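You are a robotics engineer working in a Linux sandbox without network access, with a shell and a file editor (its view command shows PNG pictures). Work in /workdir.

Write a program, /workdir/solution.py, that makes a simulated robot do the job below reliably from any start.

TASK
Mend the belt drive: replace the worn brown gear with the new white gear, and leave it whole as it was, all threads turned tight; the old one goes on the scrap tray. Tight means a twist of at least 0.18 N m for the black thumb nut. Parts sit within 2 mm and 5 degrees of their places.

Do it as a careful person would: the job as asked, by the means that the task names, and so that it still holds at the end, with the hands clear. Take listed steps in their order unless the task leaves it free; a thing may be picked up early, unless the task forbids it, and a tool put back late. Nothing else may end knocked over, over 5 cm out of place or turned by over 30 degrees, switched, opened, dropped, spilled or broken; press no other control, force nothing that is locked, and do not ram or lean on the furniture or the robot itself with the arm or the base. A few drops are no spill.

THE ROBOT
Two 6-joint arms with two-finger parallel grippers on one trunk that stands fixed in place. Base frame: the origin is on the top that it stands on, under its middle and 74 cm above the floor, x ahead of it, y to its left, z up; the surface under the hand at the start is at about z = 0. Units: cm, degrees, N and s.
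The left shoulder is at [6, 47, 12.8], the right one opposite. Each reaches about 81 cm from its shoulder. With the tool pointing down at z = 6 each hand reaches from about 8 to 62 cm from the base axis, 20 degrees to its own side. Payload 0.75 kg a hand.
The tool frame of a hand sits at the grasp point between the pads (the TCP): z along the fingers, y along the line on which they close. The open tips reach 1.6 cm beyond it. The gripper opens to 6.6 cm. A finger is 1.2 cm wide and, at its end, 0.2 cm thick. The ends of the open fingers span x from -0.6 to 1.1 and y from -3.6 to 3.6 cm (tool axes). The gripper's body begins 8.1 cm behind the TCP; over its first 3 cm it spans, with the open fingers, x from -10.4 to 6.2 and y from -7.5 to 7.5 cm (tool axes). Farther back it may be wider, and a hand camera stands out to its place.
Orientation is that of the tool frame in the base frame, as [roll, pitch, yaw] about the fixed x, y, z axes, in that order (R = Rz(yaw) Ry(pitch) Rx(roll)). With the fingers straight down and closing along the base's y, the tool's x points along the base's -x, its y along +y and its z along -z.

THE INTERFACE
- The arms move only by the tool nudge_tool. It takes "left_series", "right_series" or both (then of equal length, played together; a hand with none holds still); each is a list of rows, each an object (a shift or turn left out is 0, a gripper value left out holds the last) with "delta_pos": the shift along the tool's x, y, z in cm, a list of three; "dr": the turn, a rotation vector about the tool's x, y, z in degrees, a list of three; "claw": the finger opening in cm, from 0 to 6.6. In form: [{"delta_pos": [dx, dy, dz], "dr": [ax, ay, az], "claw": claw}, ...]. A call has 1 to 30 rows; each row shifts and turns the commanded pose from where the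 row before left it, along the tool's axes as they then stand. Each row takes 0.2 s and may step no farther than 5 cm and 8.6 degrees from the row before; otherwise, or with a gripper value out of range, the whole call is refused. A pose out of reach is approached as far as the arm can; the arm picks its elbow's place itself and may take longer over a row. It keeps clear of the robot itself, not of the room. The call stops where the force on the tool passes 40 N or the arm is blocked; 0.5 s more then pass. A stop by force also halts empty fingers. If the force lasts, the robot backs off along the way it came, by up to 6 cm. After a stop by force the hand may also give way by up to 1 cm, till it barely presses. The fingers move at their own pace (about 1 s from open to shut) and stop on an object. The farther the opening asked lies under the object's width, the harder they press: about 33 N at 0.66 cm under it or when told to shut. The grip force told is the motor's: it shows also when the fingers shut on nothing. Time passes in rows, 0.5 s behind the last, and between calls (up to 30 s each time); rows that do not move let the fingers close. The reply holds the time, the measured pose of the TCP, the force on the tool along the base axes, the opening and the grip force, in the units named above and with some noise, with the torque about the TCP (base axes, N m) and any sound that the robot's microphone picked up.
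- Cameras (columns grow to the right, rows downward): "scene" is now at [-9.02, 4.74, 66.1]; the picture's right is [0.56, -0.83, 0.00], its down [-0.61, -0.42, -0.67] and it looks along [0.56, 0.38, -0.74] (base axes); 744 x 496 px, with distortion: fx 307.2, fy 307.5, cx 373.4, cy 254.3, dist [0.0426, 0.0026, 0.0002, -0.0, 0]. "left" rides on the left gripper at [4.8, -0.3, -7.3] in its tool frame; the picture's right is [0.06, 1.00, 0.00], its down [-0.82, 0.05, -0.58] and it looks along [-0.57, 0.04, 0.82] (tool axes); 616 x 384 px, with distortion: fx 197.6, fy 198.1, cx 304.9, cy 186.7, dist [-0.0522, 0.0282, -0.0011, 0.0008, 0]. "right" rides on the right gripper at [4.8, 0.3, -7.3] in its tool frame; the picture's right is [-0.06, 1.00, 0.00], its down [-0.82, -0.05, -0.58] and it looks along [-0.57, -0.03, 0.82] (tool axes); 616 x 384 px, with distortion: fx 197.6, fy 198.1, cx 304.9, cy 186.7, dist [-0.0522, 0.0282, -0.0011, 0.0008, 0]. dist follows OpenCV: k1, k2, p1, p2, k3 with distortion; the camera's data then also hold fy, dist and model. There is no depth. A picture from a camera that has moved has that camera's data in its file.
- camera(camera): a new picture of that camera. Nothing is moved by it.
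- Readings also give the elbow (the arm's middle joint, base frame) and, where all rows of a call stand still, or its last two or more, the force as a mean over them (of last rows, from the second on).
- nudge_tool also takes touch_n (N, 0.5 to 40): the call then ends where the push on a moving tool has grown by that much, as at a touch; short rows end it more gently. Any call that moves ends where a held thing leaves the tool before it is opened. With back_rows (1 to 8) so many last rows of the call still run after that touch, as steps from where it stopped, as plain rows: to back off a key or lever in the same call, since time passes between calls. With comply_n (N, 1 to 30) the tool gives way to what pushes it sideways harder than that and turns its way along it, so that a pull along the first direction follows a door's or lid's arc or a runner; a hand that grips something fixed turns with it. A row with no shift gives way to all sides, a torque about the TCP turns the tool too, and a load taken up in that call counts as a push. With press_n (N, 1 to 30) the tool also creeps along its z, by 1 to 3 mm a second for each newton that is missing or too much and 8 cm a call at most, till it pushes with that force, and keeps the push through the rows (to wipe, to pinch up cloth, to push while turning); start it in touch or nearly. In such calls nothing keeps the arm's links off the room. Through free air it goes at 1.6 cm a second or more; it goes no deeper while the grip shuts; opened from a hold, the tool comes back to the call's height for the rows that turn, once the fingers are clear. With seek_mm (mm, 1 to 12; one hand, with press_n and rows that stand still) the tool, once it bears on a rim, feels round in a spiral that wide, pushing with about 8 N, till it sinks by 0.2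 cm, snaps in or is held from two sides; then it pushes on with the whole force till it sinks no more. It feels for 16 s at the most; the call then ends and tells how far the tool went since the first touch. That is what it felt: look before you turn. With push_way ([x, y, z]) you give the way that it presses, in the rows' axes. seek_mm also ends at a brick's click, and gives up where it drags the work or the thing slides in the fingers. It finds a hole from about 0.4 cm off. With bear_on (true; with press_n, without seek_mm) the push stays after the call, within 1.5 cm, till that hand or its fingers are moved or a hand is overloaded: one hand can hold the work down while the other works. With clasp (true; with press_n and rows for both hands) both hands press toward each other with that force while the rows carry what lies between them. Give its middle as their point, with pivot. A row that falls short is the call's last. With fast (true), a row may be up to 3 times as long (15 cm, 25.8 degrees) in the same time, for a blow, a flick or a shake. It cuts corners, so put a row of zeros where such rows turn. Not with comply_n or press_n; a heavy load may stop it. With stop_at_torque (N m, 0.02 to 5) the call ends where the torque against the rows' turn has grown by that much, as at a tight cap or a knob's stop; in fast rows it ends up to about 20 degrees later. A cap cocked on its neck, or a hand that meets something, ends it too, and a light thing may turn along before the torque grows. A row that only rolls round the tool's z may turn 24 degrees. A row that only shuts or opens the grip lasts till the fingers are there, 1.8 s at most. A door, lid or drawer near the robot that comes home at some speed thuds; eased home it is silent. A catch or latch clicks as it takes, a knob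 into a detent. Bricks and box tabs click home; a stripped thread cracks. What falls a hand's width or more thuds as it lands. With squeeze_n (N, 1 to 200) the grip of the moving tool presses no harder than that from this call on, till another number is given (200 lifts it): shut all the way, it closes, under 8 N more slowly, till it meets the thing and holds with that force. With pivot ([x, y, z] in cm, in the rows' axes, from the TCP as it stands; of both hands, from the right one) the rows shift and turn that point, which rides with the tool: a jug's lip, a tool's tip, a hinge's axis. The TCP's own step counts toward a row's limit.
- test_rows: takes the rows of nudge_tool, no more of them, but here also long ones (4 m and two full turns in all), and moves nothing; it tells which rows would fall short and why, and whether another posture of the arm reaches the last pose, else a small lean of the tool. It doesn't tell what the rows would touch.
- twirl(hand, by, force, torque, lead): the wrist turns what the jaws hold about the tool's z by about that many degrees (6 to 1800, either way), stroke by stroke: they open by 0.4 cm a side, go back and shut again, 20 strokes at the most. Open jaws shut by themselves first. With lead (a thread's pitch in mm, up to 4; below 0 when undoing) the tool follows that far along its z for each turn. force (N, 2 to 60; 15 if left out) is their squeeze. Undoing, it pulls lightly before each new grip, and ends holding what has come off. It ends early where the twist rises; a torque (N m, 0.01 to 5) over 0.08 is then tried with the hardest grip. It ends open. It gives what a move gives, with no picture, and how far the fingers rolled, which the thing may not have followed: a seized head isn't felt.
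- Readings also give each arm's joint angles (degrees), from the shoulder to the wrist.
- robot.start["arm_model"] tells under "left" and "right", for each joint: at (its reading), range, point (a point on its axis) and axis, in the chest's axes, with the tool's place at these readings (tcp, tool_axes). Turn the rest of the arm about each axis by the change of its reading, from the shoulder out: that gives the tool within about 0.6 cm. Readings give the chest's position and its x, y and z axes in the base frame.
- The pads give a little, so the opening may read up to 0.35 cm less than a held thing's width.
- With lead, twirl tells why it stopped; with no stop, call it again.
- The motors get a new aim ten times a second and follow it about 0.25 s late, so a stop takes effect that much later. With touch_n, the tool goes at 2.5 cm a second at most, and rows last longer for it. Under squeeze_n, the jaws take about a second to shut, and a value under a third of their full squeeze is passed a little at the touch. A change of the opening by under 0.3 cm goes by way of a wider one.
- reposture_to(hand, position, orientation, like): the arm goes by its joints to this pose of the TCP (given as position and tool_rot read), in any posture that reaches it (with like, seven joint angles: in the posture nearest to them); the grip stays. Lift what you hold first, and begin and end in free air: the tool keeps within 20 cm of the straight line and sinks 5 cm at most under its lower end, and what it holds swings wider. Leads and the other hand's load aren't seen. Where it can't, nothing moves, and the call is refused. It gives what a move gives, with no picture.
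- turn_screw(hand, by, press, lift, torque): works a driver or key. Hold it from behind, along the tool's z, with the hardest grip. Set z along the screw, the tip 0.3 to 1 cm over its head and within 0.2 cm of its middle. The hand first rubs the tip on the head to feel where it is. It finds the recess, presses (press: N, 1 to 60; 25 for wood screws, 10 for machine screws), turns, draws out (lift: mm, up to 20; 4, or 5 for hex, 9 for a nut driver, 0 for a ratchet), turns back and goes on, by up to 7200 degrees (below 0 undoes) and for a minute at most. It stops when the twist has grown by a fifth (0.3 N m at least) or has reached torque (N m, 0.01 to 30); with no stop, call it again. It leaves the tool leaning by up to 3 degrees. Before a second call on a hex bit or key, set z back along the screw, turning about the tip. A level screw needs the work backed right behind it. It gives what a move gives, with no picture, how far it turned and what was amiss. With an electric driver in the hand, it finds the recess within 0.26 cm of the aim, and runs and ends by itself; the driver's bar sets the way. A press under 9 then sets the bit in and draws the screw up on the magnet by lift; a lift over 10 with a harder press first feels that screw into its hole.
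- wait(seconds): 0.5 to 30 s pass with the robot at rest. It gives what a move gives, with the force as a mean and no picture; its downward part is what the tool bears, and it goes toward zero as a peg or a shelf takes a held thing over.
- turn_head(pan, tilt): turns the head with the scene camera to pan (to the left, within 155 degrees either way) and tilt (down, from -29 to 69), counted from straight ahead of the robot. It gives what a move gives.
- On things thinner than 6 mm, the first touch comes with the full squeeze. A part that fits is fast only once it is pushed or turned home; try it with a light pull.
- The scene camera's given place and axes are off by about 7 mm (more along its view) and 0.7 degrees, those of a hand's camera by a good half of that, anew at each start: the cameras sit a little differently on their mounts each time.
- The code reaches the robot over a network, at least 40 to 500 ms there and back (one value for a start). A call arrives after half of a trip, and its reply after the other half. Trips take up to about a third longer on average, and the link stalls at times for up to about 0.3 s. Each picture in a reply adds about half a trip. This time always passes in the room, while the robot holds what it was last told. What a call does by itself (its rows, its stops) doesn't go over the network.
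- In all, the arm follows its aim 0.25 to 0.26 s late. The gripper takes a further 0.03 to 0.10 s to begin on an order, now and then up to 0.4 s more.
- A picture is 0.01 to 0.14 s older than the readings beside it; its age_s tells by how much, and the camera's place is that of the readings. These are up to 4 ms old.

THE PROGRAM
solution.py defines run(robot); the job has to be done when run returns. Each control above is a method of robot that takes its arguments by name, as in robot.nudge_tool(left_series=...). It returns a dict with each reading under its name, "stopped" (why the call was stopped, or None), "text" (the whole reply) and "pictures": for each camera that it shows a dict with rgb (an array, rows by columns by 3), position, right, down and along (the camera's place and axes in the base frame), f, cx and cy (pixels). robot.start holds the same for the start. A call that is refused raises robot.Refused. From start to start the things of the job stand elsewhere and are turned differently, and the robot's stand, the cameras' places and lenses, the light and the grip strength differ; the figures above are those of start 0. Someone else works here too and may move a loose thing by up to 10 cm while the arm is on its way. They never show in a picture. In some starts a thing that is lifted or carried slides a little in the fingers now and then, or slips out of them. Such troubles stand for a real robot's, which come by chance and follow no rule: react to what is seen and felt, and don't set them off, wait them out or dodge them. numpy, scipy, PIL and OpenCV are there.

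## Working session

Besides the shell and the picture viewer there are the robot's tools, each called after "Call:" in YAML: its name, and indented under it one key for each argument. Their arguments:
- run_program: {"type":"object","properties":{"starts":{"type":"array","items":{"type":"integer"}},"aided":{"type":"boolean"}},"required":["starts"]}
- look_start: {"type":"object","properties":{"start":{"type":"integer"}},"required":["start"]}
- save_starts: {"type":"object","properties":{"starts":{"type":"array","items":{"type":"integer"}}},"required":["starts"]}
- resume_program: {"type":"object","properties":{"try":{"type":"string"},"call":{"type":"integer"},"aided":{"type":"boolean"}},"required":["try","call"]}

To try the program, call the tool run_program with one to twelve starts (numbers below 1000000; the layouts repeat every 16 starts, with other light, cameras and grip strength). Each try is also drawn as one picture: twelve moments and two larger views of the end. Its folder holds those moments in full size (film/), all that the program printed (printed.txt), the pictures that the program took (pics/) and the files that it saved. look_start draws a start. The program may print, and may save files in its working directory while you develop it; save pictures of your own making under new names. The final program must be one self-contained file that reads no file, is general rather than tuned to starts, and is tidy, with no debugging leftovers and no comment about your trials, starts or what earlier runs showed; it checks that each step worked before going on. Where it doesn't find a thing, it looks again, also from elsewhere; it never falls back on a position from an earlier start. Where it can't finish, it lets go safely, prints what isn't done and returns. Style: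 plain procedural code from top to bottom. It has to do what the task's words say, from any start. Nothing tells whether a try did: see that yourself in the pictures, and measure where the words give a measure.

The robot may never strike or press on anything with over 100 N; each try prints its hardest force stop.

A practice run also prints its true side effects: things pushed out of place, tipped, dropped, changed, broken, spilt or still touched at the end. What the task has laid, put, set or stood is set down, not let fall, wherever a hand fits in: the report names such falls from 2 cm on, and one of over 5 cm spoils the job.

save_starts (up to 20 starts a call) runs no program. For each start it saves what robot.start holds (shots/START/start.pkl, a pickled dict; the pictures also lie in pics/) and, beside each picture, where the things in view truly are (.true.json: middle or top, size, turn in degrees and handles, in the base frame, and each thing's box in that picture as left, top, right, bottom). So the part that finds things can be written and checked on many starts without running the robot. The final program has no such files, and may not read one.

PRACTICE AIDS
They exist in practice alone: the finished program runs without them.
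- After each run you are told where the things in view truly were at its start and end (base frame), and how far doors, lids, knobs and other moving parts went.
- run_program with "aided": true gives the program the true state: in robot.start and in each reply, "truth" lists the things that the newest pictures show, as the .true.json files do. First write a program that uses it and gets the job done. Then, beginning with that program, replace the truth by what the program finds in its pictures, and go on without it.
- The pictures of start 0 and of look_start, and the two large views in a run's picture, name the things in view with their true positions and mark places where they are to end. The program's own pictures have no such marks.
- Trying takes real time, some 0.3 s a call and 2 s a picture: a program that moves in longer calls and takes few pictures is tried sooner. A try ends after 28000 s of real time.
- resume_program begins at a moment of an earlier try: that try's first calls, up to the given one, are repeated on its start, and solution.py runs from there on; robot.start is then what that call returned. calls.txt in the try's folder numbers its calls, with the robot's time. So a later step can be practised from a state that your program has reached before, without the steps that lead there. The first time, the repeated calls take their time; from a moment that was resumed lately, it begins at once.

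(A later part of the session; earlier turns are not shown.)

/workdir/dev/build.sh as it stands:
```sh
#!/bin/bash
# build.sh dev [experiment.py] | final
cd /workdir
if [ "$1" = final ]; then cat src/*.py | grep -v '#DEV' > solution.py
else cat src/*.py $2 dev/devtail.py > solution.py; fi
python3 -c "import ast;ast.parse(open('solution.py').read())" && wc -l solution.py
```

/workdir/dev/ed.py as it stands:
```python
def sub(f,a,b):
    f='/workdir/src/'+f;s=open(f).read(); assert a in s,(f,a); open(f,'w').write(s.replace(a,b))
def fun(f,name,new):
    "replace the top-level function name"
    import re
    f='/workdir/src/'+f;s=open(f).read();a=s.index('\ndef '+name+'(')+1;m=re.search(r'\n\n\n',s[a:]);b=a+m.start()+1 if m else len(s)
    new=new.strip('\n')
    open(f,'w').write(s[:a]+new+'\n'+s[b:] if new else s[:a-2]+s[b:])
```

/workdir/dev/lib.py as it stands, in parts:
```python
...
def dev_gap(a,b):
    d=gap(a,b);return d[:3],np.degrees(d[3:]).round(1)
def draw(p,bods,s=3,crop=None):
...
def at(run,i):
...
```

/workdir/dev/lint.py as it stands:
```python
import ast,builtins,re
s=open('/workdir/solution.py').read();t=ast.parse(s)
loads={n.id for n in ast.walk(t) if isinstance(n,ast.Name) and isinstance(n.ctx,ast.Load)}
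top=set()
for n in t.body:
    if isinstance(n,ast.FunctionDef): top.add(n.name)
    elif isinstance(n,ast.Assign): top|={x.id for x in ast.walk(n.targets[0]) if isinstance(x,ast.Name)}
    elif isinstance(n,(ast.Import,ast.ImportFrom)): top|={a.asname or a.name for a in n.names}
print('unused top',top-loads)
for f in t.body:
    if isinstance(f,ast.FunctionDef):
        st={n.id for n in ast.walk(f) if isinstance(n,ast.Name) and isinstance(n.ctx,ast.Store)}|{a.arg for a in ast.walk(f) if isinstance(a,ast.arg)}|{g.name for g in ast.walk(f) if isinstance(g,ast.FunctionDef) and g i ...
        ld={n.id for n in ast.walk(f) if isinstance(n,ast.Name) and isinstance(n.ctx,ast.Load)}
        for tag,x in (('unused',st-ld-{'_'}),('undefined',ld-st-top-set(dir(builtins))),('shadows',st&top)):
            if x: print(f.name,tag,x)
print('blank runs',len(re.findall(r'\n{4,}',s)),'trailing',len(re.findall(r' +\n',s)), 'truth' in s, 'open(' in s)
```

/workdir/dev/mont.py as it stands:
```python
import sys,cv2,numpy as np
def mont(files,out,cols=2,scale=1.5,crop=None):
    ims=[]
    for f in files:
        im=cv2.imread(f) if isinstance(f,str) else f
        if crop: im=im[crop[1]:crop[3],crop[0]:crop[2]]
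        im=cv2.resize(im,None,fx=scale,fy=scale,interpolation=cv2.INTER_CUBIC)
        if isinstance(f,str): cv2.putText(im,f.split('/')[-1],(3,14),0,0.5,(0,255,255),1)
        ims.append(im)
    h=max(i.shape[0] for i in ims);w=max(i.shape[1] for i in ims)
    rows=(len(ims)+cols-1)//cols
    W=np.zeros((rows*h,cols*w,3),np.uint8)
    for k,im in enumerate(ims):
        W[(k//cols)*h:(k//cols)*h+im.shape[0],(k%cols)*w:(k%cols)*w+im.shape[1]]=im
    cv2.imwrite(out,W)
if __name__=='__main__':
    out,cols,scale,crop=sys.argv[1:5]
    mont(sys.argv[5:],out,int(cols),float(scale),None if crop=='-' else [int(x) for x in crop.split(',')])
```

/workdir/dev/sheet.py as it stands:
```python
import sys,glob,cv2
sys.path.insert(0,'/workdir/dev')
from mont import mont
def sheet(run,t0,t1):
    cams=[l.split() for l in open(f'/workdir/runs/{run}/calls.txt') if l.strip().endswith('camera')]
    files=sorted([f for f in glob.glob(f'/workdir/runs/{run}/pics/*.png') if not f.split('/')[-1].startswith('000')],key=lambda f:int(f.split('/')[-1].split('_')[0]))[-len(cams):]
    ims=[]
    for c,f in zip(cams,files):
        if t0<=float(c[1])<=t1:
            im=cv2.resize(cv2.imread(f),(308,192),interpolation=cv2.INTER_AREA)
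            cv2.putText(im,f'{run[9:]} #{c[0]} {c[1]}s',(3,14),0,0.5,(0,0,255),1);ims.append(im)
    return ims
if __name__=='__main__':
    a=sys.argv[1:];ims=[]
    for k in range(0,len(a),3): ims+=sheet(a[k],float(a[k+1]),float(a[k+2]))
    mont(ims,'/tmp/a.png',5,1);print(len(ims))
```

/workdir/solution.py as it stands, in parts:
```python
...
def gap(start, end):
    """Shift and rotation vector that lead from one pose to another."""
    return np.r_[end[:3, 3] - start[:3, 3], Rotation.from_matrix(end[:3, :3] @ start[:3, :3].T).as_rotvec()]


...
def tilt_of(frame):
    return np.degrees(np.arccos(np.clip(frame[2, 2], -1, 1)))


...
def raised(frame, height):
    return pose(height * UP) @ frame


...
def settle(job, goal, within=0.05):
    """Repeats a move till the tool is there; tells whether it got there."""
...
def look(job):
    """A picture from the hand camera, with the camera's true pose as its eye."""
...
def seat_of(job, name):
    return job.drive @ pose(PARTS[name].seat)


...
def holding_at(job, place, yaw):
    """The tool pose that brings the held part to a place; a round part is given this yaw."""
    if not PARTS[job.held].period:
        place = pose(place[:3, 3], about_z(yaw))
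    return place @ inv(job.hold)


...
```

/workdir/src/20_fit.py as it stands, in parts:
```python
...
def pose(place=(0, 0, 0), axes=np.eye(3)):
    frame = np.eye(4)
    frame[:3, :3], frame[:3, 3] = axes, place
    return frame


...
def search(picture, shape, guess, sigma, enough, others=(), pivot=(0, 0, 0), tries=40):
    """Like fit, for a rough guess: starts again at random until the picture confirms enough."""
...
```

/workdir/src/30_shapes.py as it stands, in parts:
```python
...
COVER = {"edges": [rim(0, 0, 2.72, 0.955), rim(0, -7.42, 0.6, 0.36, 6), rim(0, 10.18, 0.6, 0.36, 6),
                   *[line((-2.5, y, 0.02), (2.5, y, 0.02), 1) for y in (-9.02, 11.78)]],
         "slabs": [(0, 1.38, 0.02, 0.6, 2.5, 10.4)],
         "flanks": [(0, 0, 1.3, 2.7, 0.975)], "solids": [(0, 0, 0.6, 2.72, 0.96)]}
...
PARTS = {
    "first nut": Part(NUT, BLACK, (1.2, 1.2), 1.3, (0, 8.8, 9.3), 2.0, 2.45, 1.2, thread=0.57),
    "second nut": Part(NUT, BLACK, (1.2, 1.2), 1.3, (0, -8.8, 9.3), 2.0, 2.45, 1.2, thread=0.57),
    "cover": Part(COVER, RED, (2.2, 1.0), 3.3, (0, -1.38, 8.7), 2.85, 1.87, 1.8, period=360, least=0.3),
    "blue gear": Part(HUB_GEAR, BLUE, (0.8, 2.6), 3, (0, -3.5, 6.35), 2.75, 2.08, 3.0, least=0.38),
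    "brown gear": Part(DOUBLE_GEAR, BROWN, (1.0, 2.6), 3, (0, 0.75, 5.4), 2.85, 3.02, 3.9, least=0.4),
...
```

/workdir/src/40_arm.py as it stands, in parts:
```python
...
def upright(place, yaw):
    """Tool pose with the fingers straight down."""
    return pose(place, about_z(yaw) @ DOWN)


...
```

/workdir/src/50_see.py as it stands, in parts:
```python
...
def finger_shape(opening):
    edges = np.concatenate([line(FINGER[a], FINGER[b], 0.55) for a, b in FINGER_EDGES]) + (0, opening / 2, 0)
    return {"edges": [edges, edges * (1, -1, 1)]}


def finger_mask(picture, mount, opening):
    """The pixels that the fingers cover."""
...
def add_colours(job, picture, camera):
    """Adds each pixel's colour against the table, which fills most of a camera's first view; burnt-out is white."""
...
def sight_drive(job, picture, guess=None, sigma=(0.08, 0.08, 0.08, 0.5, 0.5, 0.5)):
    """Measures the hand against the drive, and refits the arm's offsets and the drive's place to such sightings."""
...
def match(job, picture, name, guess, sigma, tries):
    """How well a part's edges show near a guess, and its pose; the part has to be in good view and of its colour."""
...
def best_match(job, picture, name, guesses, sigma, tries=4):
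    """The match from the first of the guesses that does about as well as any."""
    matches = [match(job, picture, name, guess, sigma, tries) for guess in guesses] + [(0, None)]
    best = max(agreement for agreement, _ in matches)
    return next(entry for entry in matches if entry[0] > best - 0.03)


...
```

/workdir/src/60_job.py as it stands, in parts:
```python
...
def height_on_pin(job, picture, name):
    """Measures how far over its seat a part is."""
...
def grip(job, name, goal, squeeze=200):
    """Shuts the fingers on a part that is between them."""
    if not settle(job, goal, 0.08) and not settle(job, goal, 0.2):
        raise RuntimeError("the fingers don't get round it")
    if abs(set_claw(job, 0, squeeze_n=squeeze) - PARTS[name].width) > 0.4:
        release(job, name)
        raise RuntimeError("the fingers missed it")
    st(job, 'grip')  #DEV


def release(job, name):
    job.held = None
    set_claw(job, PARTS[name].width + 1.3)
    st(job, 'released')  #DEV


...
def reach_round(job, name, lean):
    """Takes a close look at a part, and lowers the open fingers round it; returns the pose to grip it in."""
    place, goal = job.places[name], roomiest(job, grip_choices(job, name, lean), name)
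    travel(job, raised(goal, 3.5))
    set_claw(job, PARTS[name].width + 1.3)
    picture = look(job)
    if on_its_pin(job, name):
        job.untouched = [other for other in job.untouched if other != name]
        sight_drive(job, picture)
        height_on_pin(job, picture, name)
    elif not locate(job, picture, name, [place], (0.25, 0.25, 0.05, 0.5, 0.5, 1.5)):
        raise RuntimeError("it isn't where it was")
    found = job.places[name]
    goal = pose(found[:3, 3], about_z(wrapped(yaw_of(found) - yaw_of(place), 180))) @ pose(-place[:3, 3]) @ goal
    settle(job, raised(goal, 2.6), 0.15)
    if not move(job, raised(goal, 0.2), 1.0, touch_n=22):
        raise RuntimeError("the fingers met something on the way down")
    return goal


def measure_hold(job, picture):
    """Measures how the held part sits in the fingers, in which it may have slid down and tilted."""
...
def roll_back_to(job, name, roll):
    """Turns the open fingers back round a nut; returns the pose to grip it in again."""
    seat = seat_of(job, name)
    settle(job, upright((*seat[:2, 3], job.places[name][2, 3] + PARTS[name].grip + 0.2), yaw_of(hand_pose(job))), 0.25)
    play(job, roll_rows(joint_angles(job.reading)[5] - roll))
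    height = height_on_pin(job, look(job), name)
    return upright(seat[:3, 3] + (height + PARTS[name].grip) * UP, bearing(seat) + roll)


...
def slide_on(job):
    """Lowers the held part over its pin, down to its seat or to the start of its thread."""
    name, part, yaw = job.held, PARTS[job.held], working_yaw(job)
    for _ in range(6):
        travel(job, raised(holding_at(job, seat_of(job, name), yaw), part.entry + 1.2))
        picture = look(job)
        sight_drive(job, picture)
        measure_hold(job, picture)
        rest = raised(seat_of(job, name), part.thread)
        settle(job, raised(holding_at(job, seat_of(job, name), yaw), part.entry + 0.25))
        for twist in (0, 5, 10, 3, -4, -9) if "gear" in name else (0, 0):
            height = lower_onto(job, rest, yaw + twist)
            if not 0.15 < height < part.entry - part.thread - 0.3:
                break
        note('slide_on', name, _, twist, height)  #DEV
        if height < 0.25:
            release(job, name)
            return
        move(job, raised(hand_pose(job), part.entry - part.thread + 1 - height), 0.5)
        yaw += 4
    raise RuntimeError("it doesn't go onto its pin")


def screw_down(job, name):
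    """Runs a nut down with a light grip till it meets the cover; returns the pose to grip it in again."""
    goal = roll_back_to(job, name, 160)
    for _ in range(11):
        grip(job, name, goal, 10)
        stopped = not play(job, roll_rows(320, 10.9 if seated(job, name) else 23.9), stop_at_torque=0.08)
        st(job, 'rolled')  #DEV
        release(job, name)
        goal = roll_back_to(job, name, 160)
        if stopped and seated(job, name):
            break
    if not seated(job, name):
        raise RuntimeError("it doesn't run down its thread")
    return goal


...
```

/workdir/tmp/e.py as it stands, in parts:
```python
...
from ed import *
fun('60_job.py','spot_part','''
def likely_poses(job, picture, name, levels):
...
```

```bash
cd /workdir && python3 - <<'E'
import sys; sys.path.insert(0,'dev')
from lib import *
import os,re
A={}
for d in sorted(glob.glob('runs/015_*')+glob.glob('runs/012_*')):
    r=os.path.basename(d); L=[l.split() for l in open(d+'/say.txt') if '=====' in l]
    for a,b in zip(L,L[1:]):
        if a[2]=='mount' and a[2:-1]!=b[2:-1]:
            name=' '.join(a[3:-1]);job,p=at(r,int(b[0])); height_on_pin(job,p,name)
            A.setdefault(name,[]).append(norm(gap(seat_of(job,name),job.places[name])[:3]))
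for k,v in A.items(): print(k,len(v),np.sort(v)[-6:])
E
python3 - <<'E'
import sys; sys.path.insert(0,'/workdir/dev')
from ed import *
fun('60_job.py','seated','''
def seated(job, name, within=0.22):
    return norm(gap(seat_of(job, name), job.places[name])[:3]) < within and tilt_of(job.places[name]) < 4
''')
sub('60_job.py','''        if height < 0.25:
            release(job, name)
''','''        if height < 0.25:
            if name == "cover":  # it has play on its pins, so it is centred before the fingers open
                settle(job, raised(holding_at(job, rest, yaw), height + 0.1))
            release(job, name)
''')
sub('60_job.py','''    if not seated(job, name):
        raise RuntimeError("it doesn't sit on its seat")''','''    if not seated(job, name, 0.18):
        raise RuntimeError("it doesn't sit on its seat")''')
sub('60_job.py','''    release(job, name)
    return np.mean(twists[-2:]) > 0.28
''','''    release(job, name)
    reached = np.mean(twists[-2:])
    print(f"{name}: twisted with {reached:.2f} N m")
    return reached > 0.28
''')
E
dev/build.sh final && python3 dev/lint.py && awk 'length>120' solution.py
```

```text
white gear 24 [0.09 0.09 0.1  0.1  0.11 0.13]
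blue gear 24 [0.06 0.06 0.07 0.07 0.07 0.1 ]
cover 24 [0.12 0.14 0.15 0.15 0.17 0.17]
second nut 24 [0.08 0.09 0.1  0.12 0.14 0.17]
first nut 24 [0.1  0.1  0.1  0.11 0.12 0.13]
1186 solution.py
unused top {'run'}
persist undefined {'setback'}
blank runs 0 trailing 0 False False
```

```bash
cd /workdir && python3 - <<'E'
import sys; sys.path.insert(0,'dev')
from lib import *
import os,re
A={}
for d in sorted(glob.glob('runs/015_*')+glob.glob('runs/012_*')):
    r=os.path.basename(d); L=[l.split() for l in open(d+'/say.txt') if '=====' in l]
    for a,b in zip(L,L[1:]):
        if a[2]=='mount' and a[2:-1]!=b[2:-1]:
            name=' '.join(a[3:-1]);job,p=at(r,int(b[0])); ok=sight_drive(job,p); height_on_pin(job,p,name)
            g=gap(seat_of(job,name),job.places[name])[:3]
            if norm(g)>0.11 and name!='cover' or not ok: print(r,name,ok,g)
            A.setdefault(name,[]).append(norm(g))
for k,v in A.items(): print(k,len(v),np.sort(v)[-6:])
E
```

```text
012_start17 first nut True [ 0.08  0.02 -0.1 ]
012_start30 white gear True [ 0.08 -0.02 -0.07]
015_start48 second nut True [-0.02 -0.03  0.13]
015_start51 second nut True [-0.02 -0.03  0.14]
015_start53 first nut True [ 0.08 -0.02  0.1 ]
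015_start56 second nut True [-0.01 -0.01  0.11]
white gear 24 [0.08 0.08 0.08 0.09 0.09 0.11]
blue gear 24 [0.05 0.06 0.06 0.06 0.06 0.09]
cover 24 [0.12 0.13 0.14 0.15 0.16 0.17]
second nut 24 [0.09 0.09 0.1  0.11 0.13 0.14]
first nut 24 [0.1  0.1  0.1  0.11 0.12 0.13]
```

```bash
cd /workdir && python3 - <<'E'
import sys; sys.path.insert(0,'/workdir/dev')
from ed import *
sub('60_job.py','''    height_on_pin(job, look(job), name)
    if not seated(job, name, 0.18):''','''    picture = look(job)
    sight_drive(job, picture)
    height_on_pin(job, picture, name)
    if not seated(job, name, 0.18):''')
E
dev/build.sh final && python3 dev/lint.py && awk 'length>120' solution.py; python3 -c "import solution"
```

```text
1188 solution.py
unused top {'run'}
persist undefined {'setback'}
blank runs 0 trailing 0 False False
```

Call:
run_program:
  starts: [112,113,114,115,116,117,118,119,120,121,122,123]
  aided: false

```text
start 112: the program ran to its end; ended at 1001 s after 645 calls; force stops 0; side effects: none; picture: runs/017_start112/film.png
truly, at the start (base frame, cm): white gear middle [37.6, 30.7, 1.5], turned -112.0 degrees; blue gear middle [29.5, 23.5, 7.5], turned -90.0 degrees; gear cover middle [29.5, 27.0, 10.1], turned -90.0 degrees; black thumb nut middle [29.5, 35.8, 10.0], turned -90.0 degrees; black thumb nut middle [29.5, 18.2, 10.0], turned -90.0 degrees; worn brown gear middle [29.5, 27.8, 6.9], turned -90.0 degrees; scrap tray top [31.5, 0.0, 0.4], turned -93.0 degrees; feeder leaflet middle [57.4, -54.0, 13.3], turned -90.0 degrees; drive leaflet middle [56.4, 27.8, 13.3], turned -86.0 degrees; green sensor middle [26.5, -19.5, 2.8], turned -90.0 degrees; sensor stand middle [26.5, -19.5, 0.9], turned -90.0 degrees
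truly, at the end (base frame, cm): white gear middle [29.5, 27.8, 6.9], turned 67.0 degrees; blue gear middle [29.5, 23.5, 7.5], turned -96.0 degrees; gear cover middle [29.5, 27.0, 10.1], turned -90.0 degrees; black thumb nut middle [29.5, 35.8, 10.0], turned -167.0 degrees; black thumb nut middle [29.5, 18.2, 10.0], turned -163.0 degrees; worn brown gear middle [31.6, -0.1, 1.9], turned -152.0 degrees; scrap tray top [31.5, 0.0, 0.4], turned -93.0 degrees; scrap tray middle [31.5, 0.0, 1.1], turned -93.0 degrees; green sensor middle [26.5, -19.5, 2.8], turned -90.0 degrees; sensor stand middle [26.5, -19.5, 0.9], turned -90.0 degrees; orange bridge middle [11.0, -8.0, 1.1], turned -86.0 degrees; feeder leaflet middle [57.4, -54.0, 13.3], turned -90.0 degrees; drive leaflet middle [56.4, 27.8, 13.3], turned -86.0 degrees; blue pusher middle [5.0, -24.0, 2.5], turned -98.0 degrees
cover: it isn't where it was
second nut: twisted with 0.39 N m
first nut: twisted with 0.34 N m
The belt drive is mended.

start 113: the program ran to its end; ended at 933 s after 663 calls; force stops 0; side effects: none; picture: runs/017_start113/film.png
truly, at the start (base frame, cm): white gear middle [25.7, 40.2, 1.5], turned -163.0 degrees; blue gear middle [39.5, 23.5, 7.5], turned -90.0 degrees; gear cover middle [39.5, 27.0, 10.1], turned -90.0 degrees; black thumb nut middle [39.5, 35.8, 10.0], turned -90.0 degrees; black thumb nut middle [39.5, 18.2, 10.0], turned -90.0 degrees; worn brown gear middle [39.5, 27.8, 6.9], turned -90.0 degrees; scrap tray top [41.5, 0.0, 0.4], turned -93.0 degrees; green sensor middle [36.5, -19.5, 2.8], turned -90.0 degrees; blue pusher middle [15.0, -24.0, 2.5], turned -98.0 degrees; sensor stand middle [36.5, -19.5, 0.9], turned -90.0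 degrees; feeder leaflet middle [67.4, -54.0, 13.3], turned -90.0 degrees
truly, at the end (base frame, cm): white gear middle [39.5, 27.7, 6.9], turned -142.0 degrees; blue gear middle [39.5, 23.5, 7.5], turned -92.0 degrees; gear cover middle [39.5, 27.0, 10.1], turned -90.0 degrees; black thumb nut middle [39.5, 35.8, 10.0], turned 21.0 degrees; black thumb nut middle [39.5, 18.2, 10.0], turned -161.0 degrees; worn brown gear middle [41.8, -0.4, 1.9], turned -113.0 degrees; scrap tray top [41.5, 0.0, 0.4], turned -93.0 degrees; scrap tray middle [41.5, 0.0, 1.1], turned -93.0 degrees; green sensor middle [36.5, -19.5, 2.8], turned -90.0 degrees; orange bridge middle [21.0, -8.0, 1.1], turned -86.0 degrees; sensor stand middle [36.5, -19.5, 0.9], turned -90.0 degrees; drive leaflet middle [59.7, 30.7, 13.3], turned -103.0 degrees; blue pusher middle [15.0, -24.0, 2.5], turned -98.0 degrees; feeder leaflet middle [67.4, -54.0, 13.3], turned -90.0 degrees
second nut: twisted with 0.36 N m
first nut: twisted with 0.36 N m
The belt drive is mended.

start 114: the program ran to its end; ended at 953 s after 629 calls; force stops 0; side effects: none; picture: runs/017_start114/film.png
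truly, at the start (base frame, cm): white gear middle [32.3, 42.9, 1.5], turned -108.0 degrees; blue gear middle [34.5, 18.5, 7.5], turned -90.0 degrees; gear cover middle [34.5, 22.0, 10.1], turned -90.0 degrees; black thumb nut middle [34.5, 30.8, 10.0], turned -90.0 degrees; black thumb nut middle [34.5, 13.2, 10.0], turned -90.0 degrees; worn brown gear middle [34.5, 22.8, 6.9], turned -90.0 degrees; scrap tray top [36.5, -5.0, 0.4], turned -93.0 degrees; green sensor middle [31.5, -24.5, 2.8], turned -90.0 degrees; drive leaflet middle [56.9, 29.1, 13.3], turned -101.0 degrees; sensor stand middle [31.5, -24.5, 0.9], turned -90.0 degrees; blue pusher middle [10.0, -29.0, 2.5], turned -98.0 degrees; feeder leaflet middle [62.4, -59.0, 13.3], turned -90.0 degrees
truly, at the end (base frame, cm): white gear middle [34.5, 22.7, 6.9], turned -100.0 degrees; blue gear middle [34.5, 18.5, 7.5], turned -89.0 degrees; gear cover middle [34.4, 22.0, 10.1], turned -90.0 degrees; black thumb nut middle [34.5, 30.8, 10.0], turned 179.0 degrees; black thumb nut middle [34.5, 13.2, 10.0], turned -153.0 degrees; worn brown gear middle [36.4, -4.9, 1.9], turned -111.0 degrees; scrap tray top [36.5, -5.0, 0.4], turned -93.0 degrees; scrap tray middle [36.5, -5.0, 1.1], turned -93.0 degrees; green sensor middle [31.5, -24.5, 2.8], turned -90.0 degrees; orange bridge middle [16.0, -13.0, 1.1], turned -86.0 degrees; sensor stand middle [31.5, -24.5, 0.9], turned -90.0 degrees; drive leaflet middle [56.9, 29.1, 13.3], turned -101.0 degrees; blue pusher middle [10.0, -29.0, 2.5], turned -98.0 degrees; feeder leaflet middle [62.4, -59.0, 13.3], turned -90.0 degrees
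second nut: twisted with 0.36 N m
first nut: twisted with 0.37 N m
The belt drive is mended.

start 115: the program ran to its end; ended at 1020 s after 728 calls; force stops 0; side effects: none; picture: runs/017_start115/film.png
truly, at the start (base frame, cm): white gear middle [38.9, 37.0, 1.5], turned -161.0 degrees; blue gear middle [39.5, 13.5, 7.5], turned -90.0 degrees; gear cover middle [39.5, 17.0, 10.1], turned -90.0 degrees; black thumb nut middle [39.5, 25.8, 10.0], turned -90.0 degrees; black thumb nut middle [39.5, 8.2, 10.0], turned -90.0 degrees; worn brown gear middle [39.5, 17.8, 6.9], turned -90.0 degrees; scrap tray top [41.5, -10.0, 0.4], turned -93.0 degrees; green sensor middle [36.5, -29.5, 2.8], turned -90.0 degrees; blue pusher middle [15.0, -34.0, 2.5], turned -98.0 degrees; sensor stand middle [36.5, -29.5, 0.9], turned -90.0 degrees; drive leaflet middle [62.1, 8.4, 13.3], turned -88.0 degrees; orange bridge middle [21.0, -18.0, 1.1], turned -86.0 degrees
truly, at the end (base frame, cm): white gear middle [39.5, 17.7, 6.9], turned -140.0 degrees; blue gear middle [39.5, 13.5, 7.5], turned -92.0 degrees; gear cover middle [39.4, 17.0, 10.1], turned -90.0 degrees; black thumb nut middle [39.5, 25.8, 10.0], turned 177.0 degrees; black thumb nut middle [39.5, 8.2, 10.0], turned -152.0 degrees; worn brown gear middle [41.9, -10.4, 1.9], turned -108.0 degrees; scrap tray top [41.5, -10.0, 0.4], turned -93.0 degrees; scrap tray middle [41.5, -10.0, 1.1], turned -93.0 degrees; orange bridge middle [21.0, -18.0, 1.1], turned -86.0 degrees; drive leaflet middle [62.1, 8.4, 13.3], turned -88.0 degrees; green sensor middle [36.5, -29.5, 2.8], turned -90.0 degrees; sensor stand middle [36.5, -29.5, 0.9], turned -90.0 degrees; blue pusher middle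 [15.0, -34.0, 2.5], turned -98.0 degrees
second nut: twisted with 0.36 N m
first nut: twisted with 0.34 N m
The belt drive is mended.

start 116: the program ran to its end; ended at 1151 s after 700 calls; force stops 0; side effects: none; picture: runs/017_start116/film.png
truly, at the start (base frame, cm): white gear middle [34.3, 38.9, 1.5], turned 117.0 degrees; blue gear middle [39.5, 18.5, 7.5], turned -90.0 degrees; gear cover middle [39.5, 22.0, 10.1], turned -90.0 degrees; black thumb nut middle [39.5, 30.8, 10.0], turned -90.0 degrees; black thumb nut middle [39.5, 13.2, 10.0], turned -90.0 degrees; worn brown gear middle [39.5, 22.8, 6.9], turned -90.0 degrees; scrap tray top [41.5, -5.0, 0.4], turned -93.0 degrees; green sensor middle [36.5, -24.5, 2.8], turned -90.0 degrees; drive leaflet middle [57.5, 27.8, 13.3], turned -91.0 degrees; blue pusher middle [15.0, -29.0, 2.5], turned -98.0 degrees; sensor stand middle [36.5, -24.5, 0.9], turned -90.0 degrees
truly, at the end (base frame, cm): white gear middle [39.5, 22.7, 6.9], turned 132.0 degrees; blue gear middle [39.5, 18.5, 7.5], turned -88.0 degrees; gear cover middle [39.5, 22.0, 10.1], turned -90.0 degrees; black thumb nut middle [39.5, 30.8, 10.0], turned 175.0 degrees; black thumb nut middle [39.5, 13.2, 10.0], turned 109.0 degrees; worn brown gear middle [41.4, -5.2, 1.9], turned -109.0 degrees; scrap tray top [41.5, -5.0, 0.4], turned -93.0 degrees; scrap tray middle [41.5, -5.0, 1.1], turned -93.0 degrees; orange bridge middle [21.0, -13.0, 1.1], turned -86.0 degrees; green sensor middle [36.5, -24.5, 2.8], turned -90.0 degrees; sensor stand middle [36.5, -24.5, 0.9], turned -90.0 degrees; drive leaflet middle [57.5, 27.8, 13.3], turned -91.0 degrees; blue pusher middle [15.0, -29.0, 2.5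], turned -98.0 degrees
second nut: twisted with 0.35 N m
first nut: twisted with 0.33 N m
The belt drive is mended.

start 117: the program ran to its end; ended at 802 s after 622 calls; force stops 0; side effects: none; picture: runs/017_start117/film.png
truly, at the start (base frame, cm): white gear middle [38.9, 21.6, 1.5], turned 97.0 degrees; blue gear middle [29.5, 23.5, 7.5], turned -90.0 degrees; gear cover middle [29.5, 27.0, 10.1], turned -90.0 degrees; black thumb nut middle [29.5, 35.8, 10.0], turned -90.0 degrees; black thumb nut middle [29.5, 18.2, 10.0], turned -90.0 degrees; worn brown gear middle [29.5, 27.8, 6.9], turned -90.0 degrees; scrap tray top [31.5, 0.0, 0.4], turned -93.0 degrees; feeder leaflet middle [57.4, -54.0, 13.3], turned -90.0 degrees; drive leaflet middle [55.6, 18.2, 13.3], turned -95.0 degrees; green sensor middle [26.5, -19.5, 2.8], turned -90.0 degrees; sensor stand middle [26.5, -19.5, 0.9], turned -90.0 degrees
truly, at the end (base frame, cm): white gear middle [29.5, 27.7, 6.9], turned -106.0 degrees; blue gear middle [29.5, 23.5, 7.5], turned -68.0 degrees; gear cover middle [29.5, 26.9, 10.1], turned -90.0 degrees; black thumb nut middle [29.5, 35.8, 10.0], turned -166.0 degrees; black thumb nut middle [29.5, 18.2, 10.0], turned 177.0 degrees; worn brown gear middle [31.3, -0.2, 1.9], turned -154.0 degrees; scrap tray top [31.5, 0.0, 0.4], turned -93.0 degrees; scrap tray middle [31.5, 0.0, 1.1], turned -93.0 degrees; green sensor middle [26.5, -19.5, 2.8], turned -90.0 degrees; sensor stand middle [26.5, -19.5, 0.9], turned -90.0 degrees; orange bridge middle [11.0, -8.0, 1.1], turned -86.0 degrees; drive leaflet middle [55.6, 18.2, 13.3], turned -95.0 degrees; feeder leaflet middle [57.4, -54.0, 13.3], turned -90.0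 degrees; blue pusher middle [5.0, -24.0, 2.5], turned -98.0 degrees
blue gear: it isn't where it was
second nut: twisted with 0.36 N m
first nut: twisted with 0.33 N m
The belt drive is mended.

start 118: the program ran to its end; ended at 954 s after 647 calls; force stops 0; side effects: none; picture: runs/017_start118/film.png
truly, at the start (base frame, cm): white gear middle [35.2, 33.2, 1.5], turned -158.0 degrees; blue gear middle [24.5, 18.5, 7.5], turned -90.0 degrees; gear cover middle [24.5, 22.0, 10.1], turned -90.0 degrees; black thumb nut middle [24.5, 30.8, 10.0], turned -90.0 degrees; black thumb nut middle [24.5, 13.2, 10.0], turned -90.0 degrees; worn brown gear middle [24.5, 22.8, 6.9], turned -90.0 degrees; scrap tray top [26.5, -5.0, 0.4], turned -93.0 degrees; feeder leaflet middle [52.4, -59.0, 13.3], turned -90.0 degrees; green sensor middle [21.5, -24.5, 2.8], turned -90.0 degrees; drive leaflet middle [51.3, 16.3, 13.3], turned -89.0 degrees; sensor stand middle [21.5, -24.5, 0.9], turned -90.0 degrees
truly, at the end (base frame, cm): white gear middle [24.5, 22.7, 6.9], turned 151.0 degrees; blue gear middle [24.5, 18.5, 7.5], turned -91.0 degrees; gear cover middle [24.5, 22.0, 10.1], turned -90.0 degrees; black thumb nut middle [24.5, 30.8, 10.0], turned -160.0 degrees; black thumb nut middle [24.5, 13.2, 10.0], turned 141.0 degrees; worn brown gear middle [26.7, -5.1, 1.9], turned -107.0 degrees; scrap tray top [26.5, -5.0, 0.4], turned -93.0 degrees; scrap tray middle [26.5, -5.0, 1.1], turned -93.0 degrees; green sensor middle [21.5, -24.5, 2.8], turned -90.0 degrees; orange bridge middle [6.0, -13.0, 1.1], turned -86.0 degrees; sensor stand middle [21.5, -24.5, 0.9], turned -90.0 degrees; drive leaflet middle [51.3, 16.3, 13.3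], turned -89.0 degrees; feeder leaflet middle [52.4, -59.0, 13.3], turned -90.0 degrees; blue pusher middle [0.0, -29.0, 2.5], turned -98.0 degrees
second nut: twisted with 0.33 N m
first nut: twisted with 0.29 N m
The belt drive is mended.

start 119: the program ran to its end; ended at 936 s after 624 calls; force stops 0; side effects: none; picture: runs/017_start119/film.png
truly, at the start (base frame, cm): white gear middle [18.6, 32.9, 1.5], turned -29.0 degrees; blue gear middle [29.5, 23.5, 7.5], turned -90.0 degrees; gear cover middle [29.5, 27.0, 10.1], turned -90.0 degrees; black thumb nut middle [29.5, 35.8, 10.0], turned -90.0 degrees; black thumb nut middle [29.5, 18.2, 10.0], turned -90.0 degrees; worn brown gear middle [29.5, 27.8, 6.9], turned -90.0 degrees; scrap tray top [31.5, 0.0, 0.4], turned -93.0 degrees; drive leaflet middle [52.2, 24.4, 13.3], turned -89.0 degrees; feeder leaflet middle [57.4, -54.0, 13.3], turned -90.0 degrees; green sensor middle [26.5, -19.5, 2.8], turned -90.0 degrees; sensor stand middle [26.5, -19.5, 0.9], turned -90.0 degrees
truly, at the end (base frame, cm): white gear middle [29.5, 27.7, 6.9], turned 14.0 degrees; blue gear middle [29.5, 23.5, 7.5], turned -165.0 degrees; gear cover middle [29.6, 27.1, 10.1], turned -90.0 degrees; black thumb nut middle [29.5, 35.8, 10.0], turned -175.0 degrees; black thumb nut middle [29.5, 18.2, 10.0], turned 130.0 degrees; worn brown gear middle [31.5, -0.1, 1.9], turned -152.0 degrees; scrap tray top [31.5, 0.0, 0.4], turned -93.0 degrees; scrap tray middle [31.5, 0.0, 1.1], turned -93.0 degrees; green sensor middle [26.5, -19.5, 2.8], turned -90.0 degrees; sensor stand middle [26.5, -19.5, 0.9], turned -90.0 degrees; orange bridge middle [11.0, -8.0, 1.1], turned -86.0 degrees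; drive leaflet middle [52.2, 24.4, 13.3], turned -89.0 degrees; feeder leaflet middle [57.4, -54.0, 13.3], turned -90.0 degrees; blue pusher middle [5.0, -24.0, 2.5], turned -98.0 degrees
blue gear: it isn't where it was
second nut: twisted with 0.34 N m
first nut: twisted with 0.40 N m
The belt drive is mended.

start 120: the program ran to its end; ended at 929 s after 698 calls; force stops 0; side effects: none; picture: runs/017_start120/film.png
truly, at the start (base frame, cm): white gear middle [11.7, 32.9, 1.5], turned -100.0 degrees; blue gear middle [29.5, 13.5, 7.5], turned -90.0 degrees; gear cover middle [29.5, 17.0, 10.1], turned -90.0 degrees; black thumb nut middle [29.5, 25.8, 10.0], turned -90.0 degrees; black thumb nut middle [29.5, 8.2, 10.0], turned -90.0 degrees; worn brown gear middle [29.5, 17.8, 6.9], turned -90.0 degrees; scrap tray top [31.5, -10.0, 0.4], turned -93.0 degrees; green sensor middle [26.5, -29.5, 2.8], turned -90.0 degrees; drive leaflet middle [51.0, 20.5, 13.3], turned -88.0 degrees; sensor stand middle [26.5, -29.5, 0.9], turned -90.0 degrees; feeder leaflet middle [57.4, -64.0, 13.3], turned -90.0 degrees; blue pusher middle [5.0, -34.0, 2.5], turned -98.0 degrees
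truly, at the end (base frame, cm): white gear middle [29.5, 17.7, 6.9], turned -29.0 degrees; blue gear middle [29.5, 13.5, 7.5], turned -91.0 degrees; gear cover middle [29.6, 17.0, 10.1], turned -90.0 degrees; black thumb nut middle [29.5, 25.8, 10.0], turned -159.0 degrees; black thumb nut middle [29.5, 8.2, 10.0], turned -138.0 degrees; worn brown gear middle [31.8, -10.1, 1.9], turned -105.0 degrees; scrap tray top [31.5, -10.0, 0.4], turned -93.0 degrees; scrap tray middle [31.5, -10.0, 1.1], turned -93.0 degrees; green sensor middle [26.5, -29.5, 2.8], turned -90.0 degrees; orange bridge middle [11.0, -18.0, 1.1], turned -86.0 degrees; sensor stand middle [26.5, -29.5, 0.9], turned -90.0 degrees; drive leaflet middle [51.0, 20.5, 13.3], turned -88.0 degrees; feeder leaflet middle [57.4, -64.0, 13.3], turned -90.0 degrees; blue pusher middle [5.0, -34.0, 2.5], turned -98.0 degrees
cover: it doesn't show between the fingers
cover: it doesn't show between the fingers
second nut: twisted with 0.35 N m
first nut: twisted with 0.34 N m
The belt drive is mended.

start 121: the program ran to its end; ended at 806 s after 622 calls; force stops 0; side effects: none; picture: runs/017_start121/film.png
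truly, at the start (base frame, cm): white gear middle [12.0, 17.0, 1.5], turned -155.0 degrees; blue gear middle [29.5, 23.5, 7.5], turned -90.0 degrees; gear cover middle [29.5, 27.0, 10.1], turned -90.0 degrees; black thumb nut middle [29.5, 35.8, 10.0], turned -90.0 degrees; black thumb nut middle [29.5, 18.2, 10.0], turned -90.0 degrees; worn brown gear middle [29.5, 27.8, 6.9], turned -90.0 degrees; scrap tray top [31.5, 0.0, 0.4], turned -93.0 degrees; drive leaflet middle [51.7, 34.3, 13.3], turned -102.0 degrees; feeder leaflet middle [57.4, -54.0, 13.3], turned -90.0 degrees; green sensor middle [26.5, -19.5, 2.8], turned -90.0 degrees; sensor stand middle [26.5, -19.5, 0.9], turned -90.0 degrees
truly, at the end (base frame, cm): white gear middle [29.5, 27.8, 6.9], turned -74.0 degrees; blue gear middle [29.5, 23.5, 7.5], turned -89.0 degrees; gear cover middle [29.4, 27.0, 10.1], turned -90.0 degrees; black thumb nut middle [29.5, 35.8, 10.0], turned -170.0 degrees; black thumb nut middle [29.5, 18.2, 10.0], turned -156.0 degrees; worn brown gear middle [31.2, 0.0, 1.9], turned -152.0 degrees; scrap tray top [31.5, 0.0, 0.4], turned -93.0 degrees; scrap tray middle [31.5, 0.0, 1.1], turned -93.0 degrees; green sensor middle [26.5, -19.5, 2.8], turned -90.0 degrees; sensor stand middle [26.5, -19.5, 0.9], turned -90.0 degrees; orange bridge middle [11.0, -8.0, 1.1], turned -86.0 degrees; feeder leaflet middle [57.4, -54.0, 13.3], turned -90.0 degrees; drive leaflet middle [51.7, 34.3, 13.3], turned -102.0 degrees; blue pusher middle [5.0, -24.0, 2.5], turned -98.0 degrees
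second nut: twisted with 0.35 N m
first nut: twisted with 0.39 N m
The belt drive is mended.

start 122: the program ran to its end; ended at 871 s after 699 calls; force stops 0; side effects: none; picture: runs/017_start122/film.png
truly, at the start (base frame, cm): white gear middle [28.4, 45.5, 1.5], turned -119.0 degrees; blue gear middle [39.5, 13.5, 7.5], turned -90.0 degrees; gear cover middle [39.5, 17.0, 10.1], turned -90.0 degrees; black thumb nut middle [39.5, 25.8, 10.0], turned -90.0 degrees; black thumb nut middle [39.5, 8.2, 10.0], turned -90.0 degrees; worn brown gear middle [39.5, 17.8, 6.9], turned -90.0 degrees; scrap tray top [41.5, -10.0, 0.4], turned -93.0 degrees; green sensor middle [36.5, -29.5, 2.8], turned -90.0 degrees; blue pusher middle [15.0, -34.0, 2.5], turned -98.0 degrees; sensor stand middle [36.5, -29.5, 0.9], turned -90.0 degrees; drive leaflet middle [61.0, 21.7, 13.3], turned -107.0 degrees; orange bridge middle [21.0, -18.0, 1.1], turned -86.0 degrees
truly, at the end (base frame, cm): white gear middle [39.5, 17.7, 6.9], turned -114.0 degrees; blue gear middle [39.5, 13.5, 7.5], turned -90.0 degrees; gear cover middle [39.5, 17.0, 10.1], turned -90.0 degrees; black thumb nut middle [39.5, 25.8, 10.0], turned -164.0 degrees; black thumb nut middle [39.5, 8.2, 10.0], turned -149.0 degrees; worn brown gear middle [41.4, -10.2, 1.9], turned -107.0 degrees; scrap tray top [41.5, -10.0, 0.4], turned -93.0 degrees; scrap tray middle [41.5, -10.0, 1.1], turned -93.0 degrees; orange bridge middle [21.0, -18.0, 1.1], turned -86.0 degrees; green sensor middle [36.5, -29.5, 2.8], turned -90.0 degrees; sensor stand middle [36.5, -29.5, 0.9], turned -90.0 degrees; drive leaflet middle [61.0, 21.7, 13.3], turned -107.0 degrees; blue pusher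 middle [15.0, -34.0, 2.5], turned -98.0 degrees
second nut: twisted with 0.35 N m
first nut: twisted with 0.35 N m
The belt drive is mended.

start 123: the program ran to its end; ended at 807 s after 652 calls; force stops 0; side effects: none; picture: runs/017_start123/film.png
truly, at the start (base frame, cm): white gear middle [49.7, 20.2, 1.5], turned -49.0 degrees; blue gear middle [39.5, 13.5, 7.5], turned -90.0 degrees; gear cover middle [39.5, 17.0, 10.1], turned -90.0 degrees; black thumb nut middle [39.5, 25.8, 10.0], turned -90.0 degrees; black thumb nut middle [39.5, 8.2, 10.0], turned -90.0 degrees; worn brown gear middle [39.5, 17.8, 6.9], turned -90.0 degrees; scrap tray top [41.5, -10.0, 0.4], turned -93.0 degrees; green sensor middle [36.5, -29.5, 2.8], turned -90.0 degrees; blue pusher middle [15.0, -34.0, 2.5], turned -98.0 degrees; sensor stand middle [36.5, -29.5, 0.9], turned -90.0 degrees; drive leaflet middle [65.5, 15.8, 13.3], turned -89.0 degrees; orange bridge middle [21.0, -18.0, 1.1], turned -86.0 degrees
truly, at the end (base frame, cm): white gear middle [39.5, 17.7, 6.9], turned 88.0 degrees; blue gear middle [39.5, 13.5, 7.5], turned -90.0 degrees; gear cover middle [39.5, 17.0, 10.1], turned -90.0 degrees; black thumb nut middle [39.5, 25.8, 10.0], turned -167.0 degrees; black thumb nut middle [39.5, 8.2, 10.0], turned -156.0 degrees; worn brown gear middle [41.1, -10.1, 1.9], turned -107.0 degrees; scrap tray top [41.5, -10.0, 0.4], turned -93.0 degrees; scrap tray middle [41.5, -10.0, 1.1], turned -93.0 degrees; orange bridge middle [21.0, -18.0, 1.1], turned -86.0 degrees; green sensor middle [36.5, -29.5, 2.8], turned -90.0 degrees; sensor stand middle [36.5, -29.5, 0.9], turned -90.0 degrees; drive leaflet middle [65.5,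 15.8, 13.3], turned -89.0 degrees; blue pusher middle [15.0, -34.0, 2.5], turned -98.0 degrees
second nut: twisted with 0.35 N m
first nut: twisted with 0.34 N m
The belt drive is mended.
```

```bash
cd /workdir; cp solution.py tmp/final_017.py; python3 dev/sheet.py 017_start120 285 335 017_start120 475 590
```

```text
20
```

View /tmp/a.png

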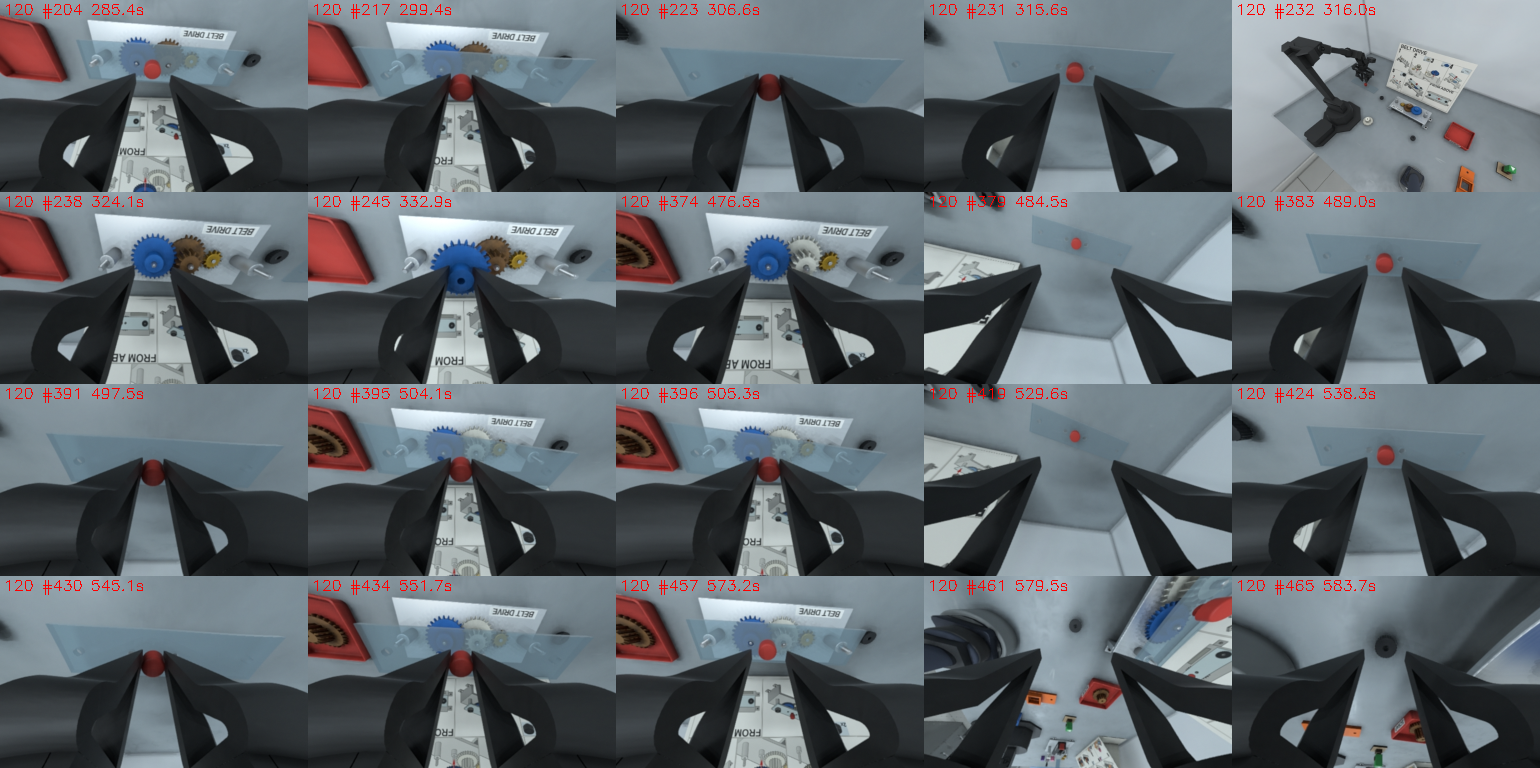

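```bash
cd /workdir && cat > tmp/h.py <<'E'
import sys; sys.path.insert(0,'dev')
from lib import *
run='017_start120'
cams=[l.split() for l in open(f'runs/{run}/calls.txt') if l.strip().endswith('camera')]
files=sorted([f for f in glob.glob(f'runs/{run}/pics/*.png') if not f.split('/')[-1].startswith('000')],key=lambda f:int(f.split('/')[-1].split('_')[0]))[-len(cams):]
F={int(c[0]):f for c,f in zip(cams,files)}
def load(n):
    p=json.load(open(F[n][:-3]+'json'));p['rgb']=cv2.imread(F[n])[...,::-1].copy();p['id']=n;return p
p=load(379);print(list(p))
given=pose((4.8,-.3,-7.3),Rotation.from_matrix(np.array([[.06,1,0],[-.82,.05,-.58],[-.57,.04,.82]]).T).as_matrix())
found,a,_=search(p,finger_shape(6.6),inv(given),(0.6,)*3+(2,)*3,0.85,pivot=given[:3,3],tries=200);print(a);mount=inv(found)
job=SimpleNamespace(table_colour={},held='cover',places={},drive=pose((0,0,-500)))
hand=upright((30,20,4.85),0);guess=pose((30,20,2))
ims=[]
for n in (391,395,396,434):
    p=load(n);p['eye']=hand@mount;p['fingers']=finger_mask(p,mount,1.88);add_colours(job,p,'left')
    a,f=match(job,p,'cover',guess,(0.2,0.1,0.3,4,4,4),40)
    print(n,round(a,2),*dev_gap(guess,f))
    if n==391: guess=f
    else:
        for sg,t in (((0.15,0.04,0.2,1,3,1),4),((0.15,0.04,0.2,3,3,3),4),((0.15,0.04,0.2,3,3,3),8)):
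            t0=time.time();a2,f2=best_match(job,p,'cover',[raised(guess,-d) for d in (0,.5,1,1.5)],sg,t);print('   ',sg,t,round(a2,2),*dev_gap(guess,f2),round(time.time()-t0,1))
    ims.append(draw(p,[(COVER,inv(p['eye'])@f)],2,(60,60,580,220)))
mont(ims[:2],'/tmp/a.png',1,1)
E
python3 tmp/h.py
```

```text
['position', 'right', 'down', 'along', 'f', 'cx', 'cy', 'fy', 'dist', 'model', 'age_s', 'rgb', 'id']
0.8793445420383329
391 0.39 [0.28 0.07 0.06] [-0.5 -0.1 -0.2]
395 0.39 [-0.2   0.15 -0.51] [-0.7  1.9 -4.7]
    (0.15, 0.04, 0.2, 1, 3, 1) 4 0.24 [-0.16 -0.02 -0.79] [ 1.5  3.7 -1.2] 0.5
    (0.15, 0.04, 0.2, 3, 3, 3) 4 0.46 [-0.2  -0.05 -0.58] [ 0.3  1.4 -4.4] 0.6
    (0.15, 0.04, 0.2, 3, 3, 3) 8 0.46 [-0.2  -0.07 -0.57] [ 0.4  1.4 -4.4] 1.0
396 0.46 [-0.2  -0.07 -0.58] [ 0.5  1.2 -4.4]
    (0.15, 0.04, 0.2, 1, 3, 1) 4 0.45 [-0.21 -0.04 -0.57] [ 0.3  1.5 -4.5] 0.6
    (0.15, 0.04, 0.2, 3, 3, 3) 4 0.45 [-0.21 -0.06 -0.58] [ 0.4  1.5 -4.4] 0.6
    (0.15, 0.04, 0.2, 3, 3, 3) 8 0.46 [-0.2  -0.07 -0.59] [ 0.5  1.2 -4.4] 1.0
434 0.52 [-0.25 -0.06 -0.02] [0.5 0.1 0. ]
    (0.15, 0.04, 0.2, 1, 3, 1) 4 0.51 [-0.25 -0.05 -0.02] [ 0.5  0.  -0. ] 0.6
    (0.15, 0.04, 0.2, 3, 3, 3) 4 0.52 [-0.25 -0.06 -0.02] [ 0.5  0.2 -0. ] 0.6
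    (0.15, 0.04, 0.2, 3, 3, 3) 8 0.52 [-0.25 -0.06 -0.02] [ 0.5  0.2 -0. ] 0.9
```

```bash
cd /workdir && cat > tmp/h2.py <<'E'
import sys; sys.path.insert(0,'dev')
from lib import *
import os
name=sys.argv[1]
rng=np.random.default_rng(0)
sets=[((0.15,0.04,0.2,1,3,1),4),((0.15,0.04,0.2,1,3,3),4),((0.15,0.06,0.2,2,3,3),4),((0.15,0.06,0.2,2,3,3),8),((0.2,0.08,0.2,3,3,4),8)]
res=[];T=np.zeros(len(sets))
for d in sorted(glob.glob('runs/015_*')+glob.glob('runs/012_*')):
    r=os.path.basename(d)
    idx=[int(l.split()[0]) for l in open(d+'/say.txt') if f'HOLD {name}' in l]
    sights={int(l.split()[0]) for l in open(d+'/say.txt') if ' sight ' in l}
    i=[k for k in idx if k in sights][0]
    job,p=at(r,i); measure_hold(job,p); true=job.places[name]
    for k in range(3):
        ax=rng.normal(size=3)*(0.6,1,1);ax/=norm(ax);piv=pose((0,0,PARTS[name].grip-0.8))
        guess=raised(true@piv@pose(axes=Rotation.from_rotvec(ax*rng.uniform(3,7),degrees=True).as_matrix())@inv(piv),rng.uniform(.2,1)) if k else true
        steady=match(job,p,name,guess,(0.12,0.04,0.1,0.7,0.7,1),4);row=[]
        for n,(sg,t) in enumerate(sets):
            t0=time.time();slid=best_match(job,p,name,[raised(guess,-x) for x in (0,.5,1,1.5)],sg,t);T[n]+=time.time()-t0
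            a,f=slid if slid[0]>steady[0]+0.04 else steady
            g=gap(true,f);rot=np.degrees(norm(g[3:] if name=='cover' else g[3:5]))
            row.append(norm(g[:2])<0.09 and abs(g[2])<.12 and rot<1.5)
        res.append(row)
res=np.array(res).reshape(-1,3,len(sets))
print(name,'unslid',res[:,0].mean(0),'slid',res[:,1:].mean((0,1)),'s',T/res[...,0].size)
E
export OMP_NUM_THREADS=1 OPENBLAS_NUM_THREADS=1; (timeout 560 python3 tmp/h2.py cover &  (timeout 280 python3 tmp/h2.py 'white gear'; timeout 270 python3 tmp/h2.py 'first nut') & wait)
```

```text
white gear unslid [1. 1. 1. 1. 1.] slid [1. 1. 1. 1. 1.] s [0.29 0.29 0.29 0.33 0.31]
first nut unslid [1. 1. 1. 1. 1.] slid [0.54 0.54 0.75 0.75 0.88] s [0.31 0.31 0.31 0.36 0.33]
cover unslid [1. 1. 1. 1. 1.] slid [0.56 0.88 1.   1.   1.  ] s [0.57 0.58 0.59 0.91 0.94]
```

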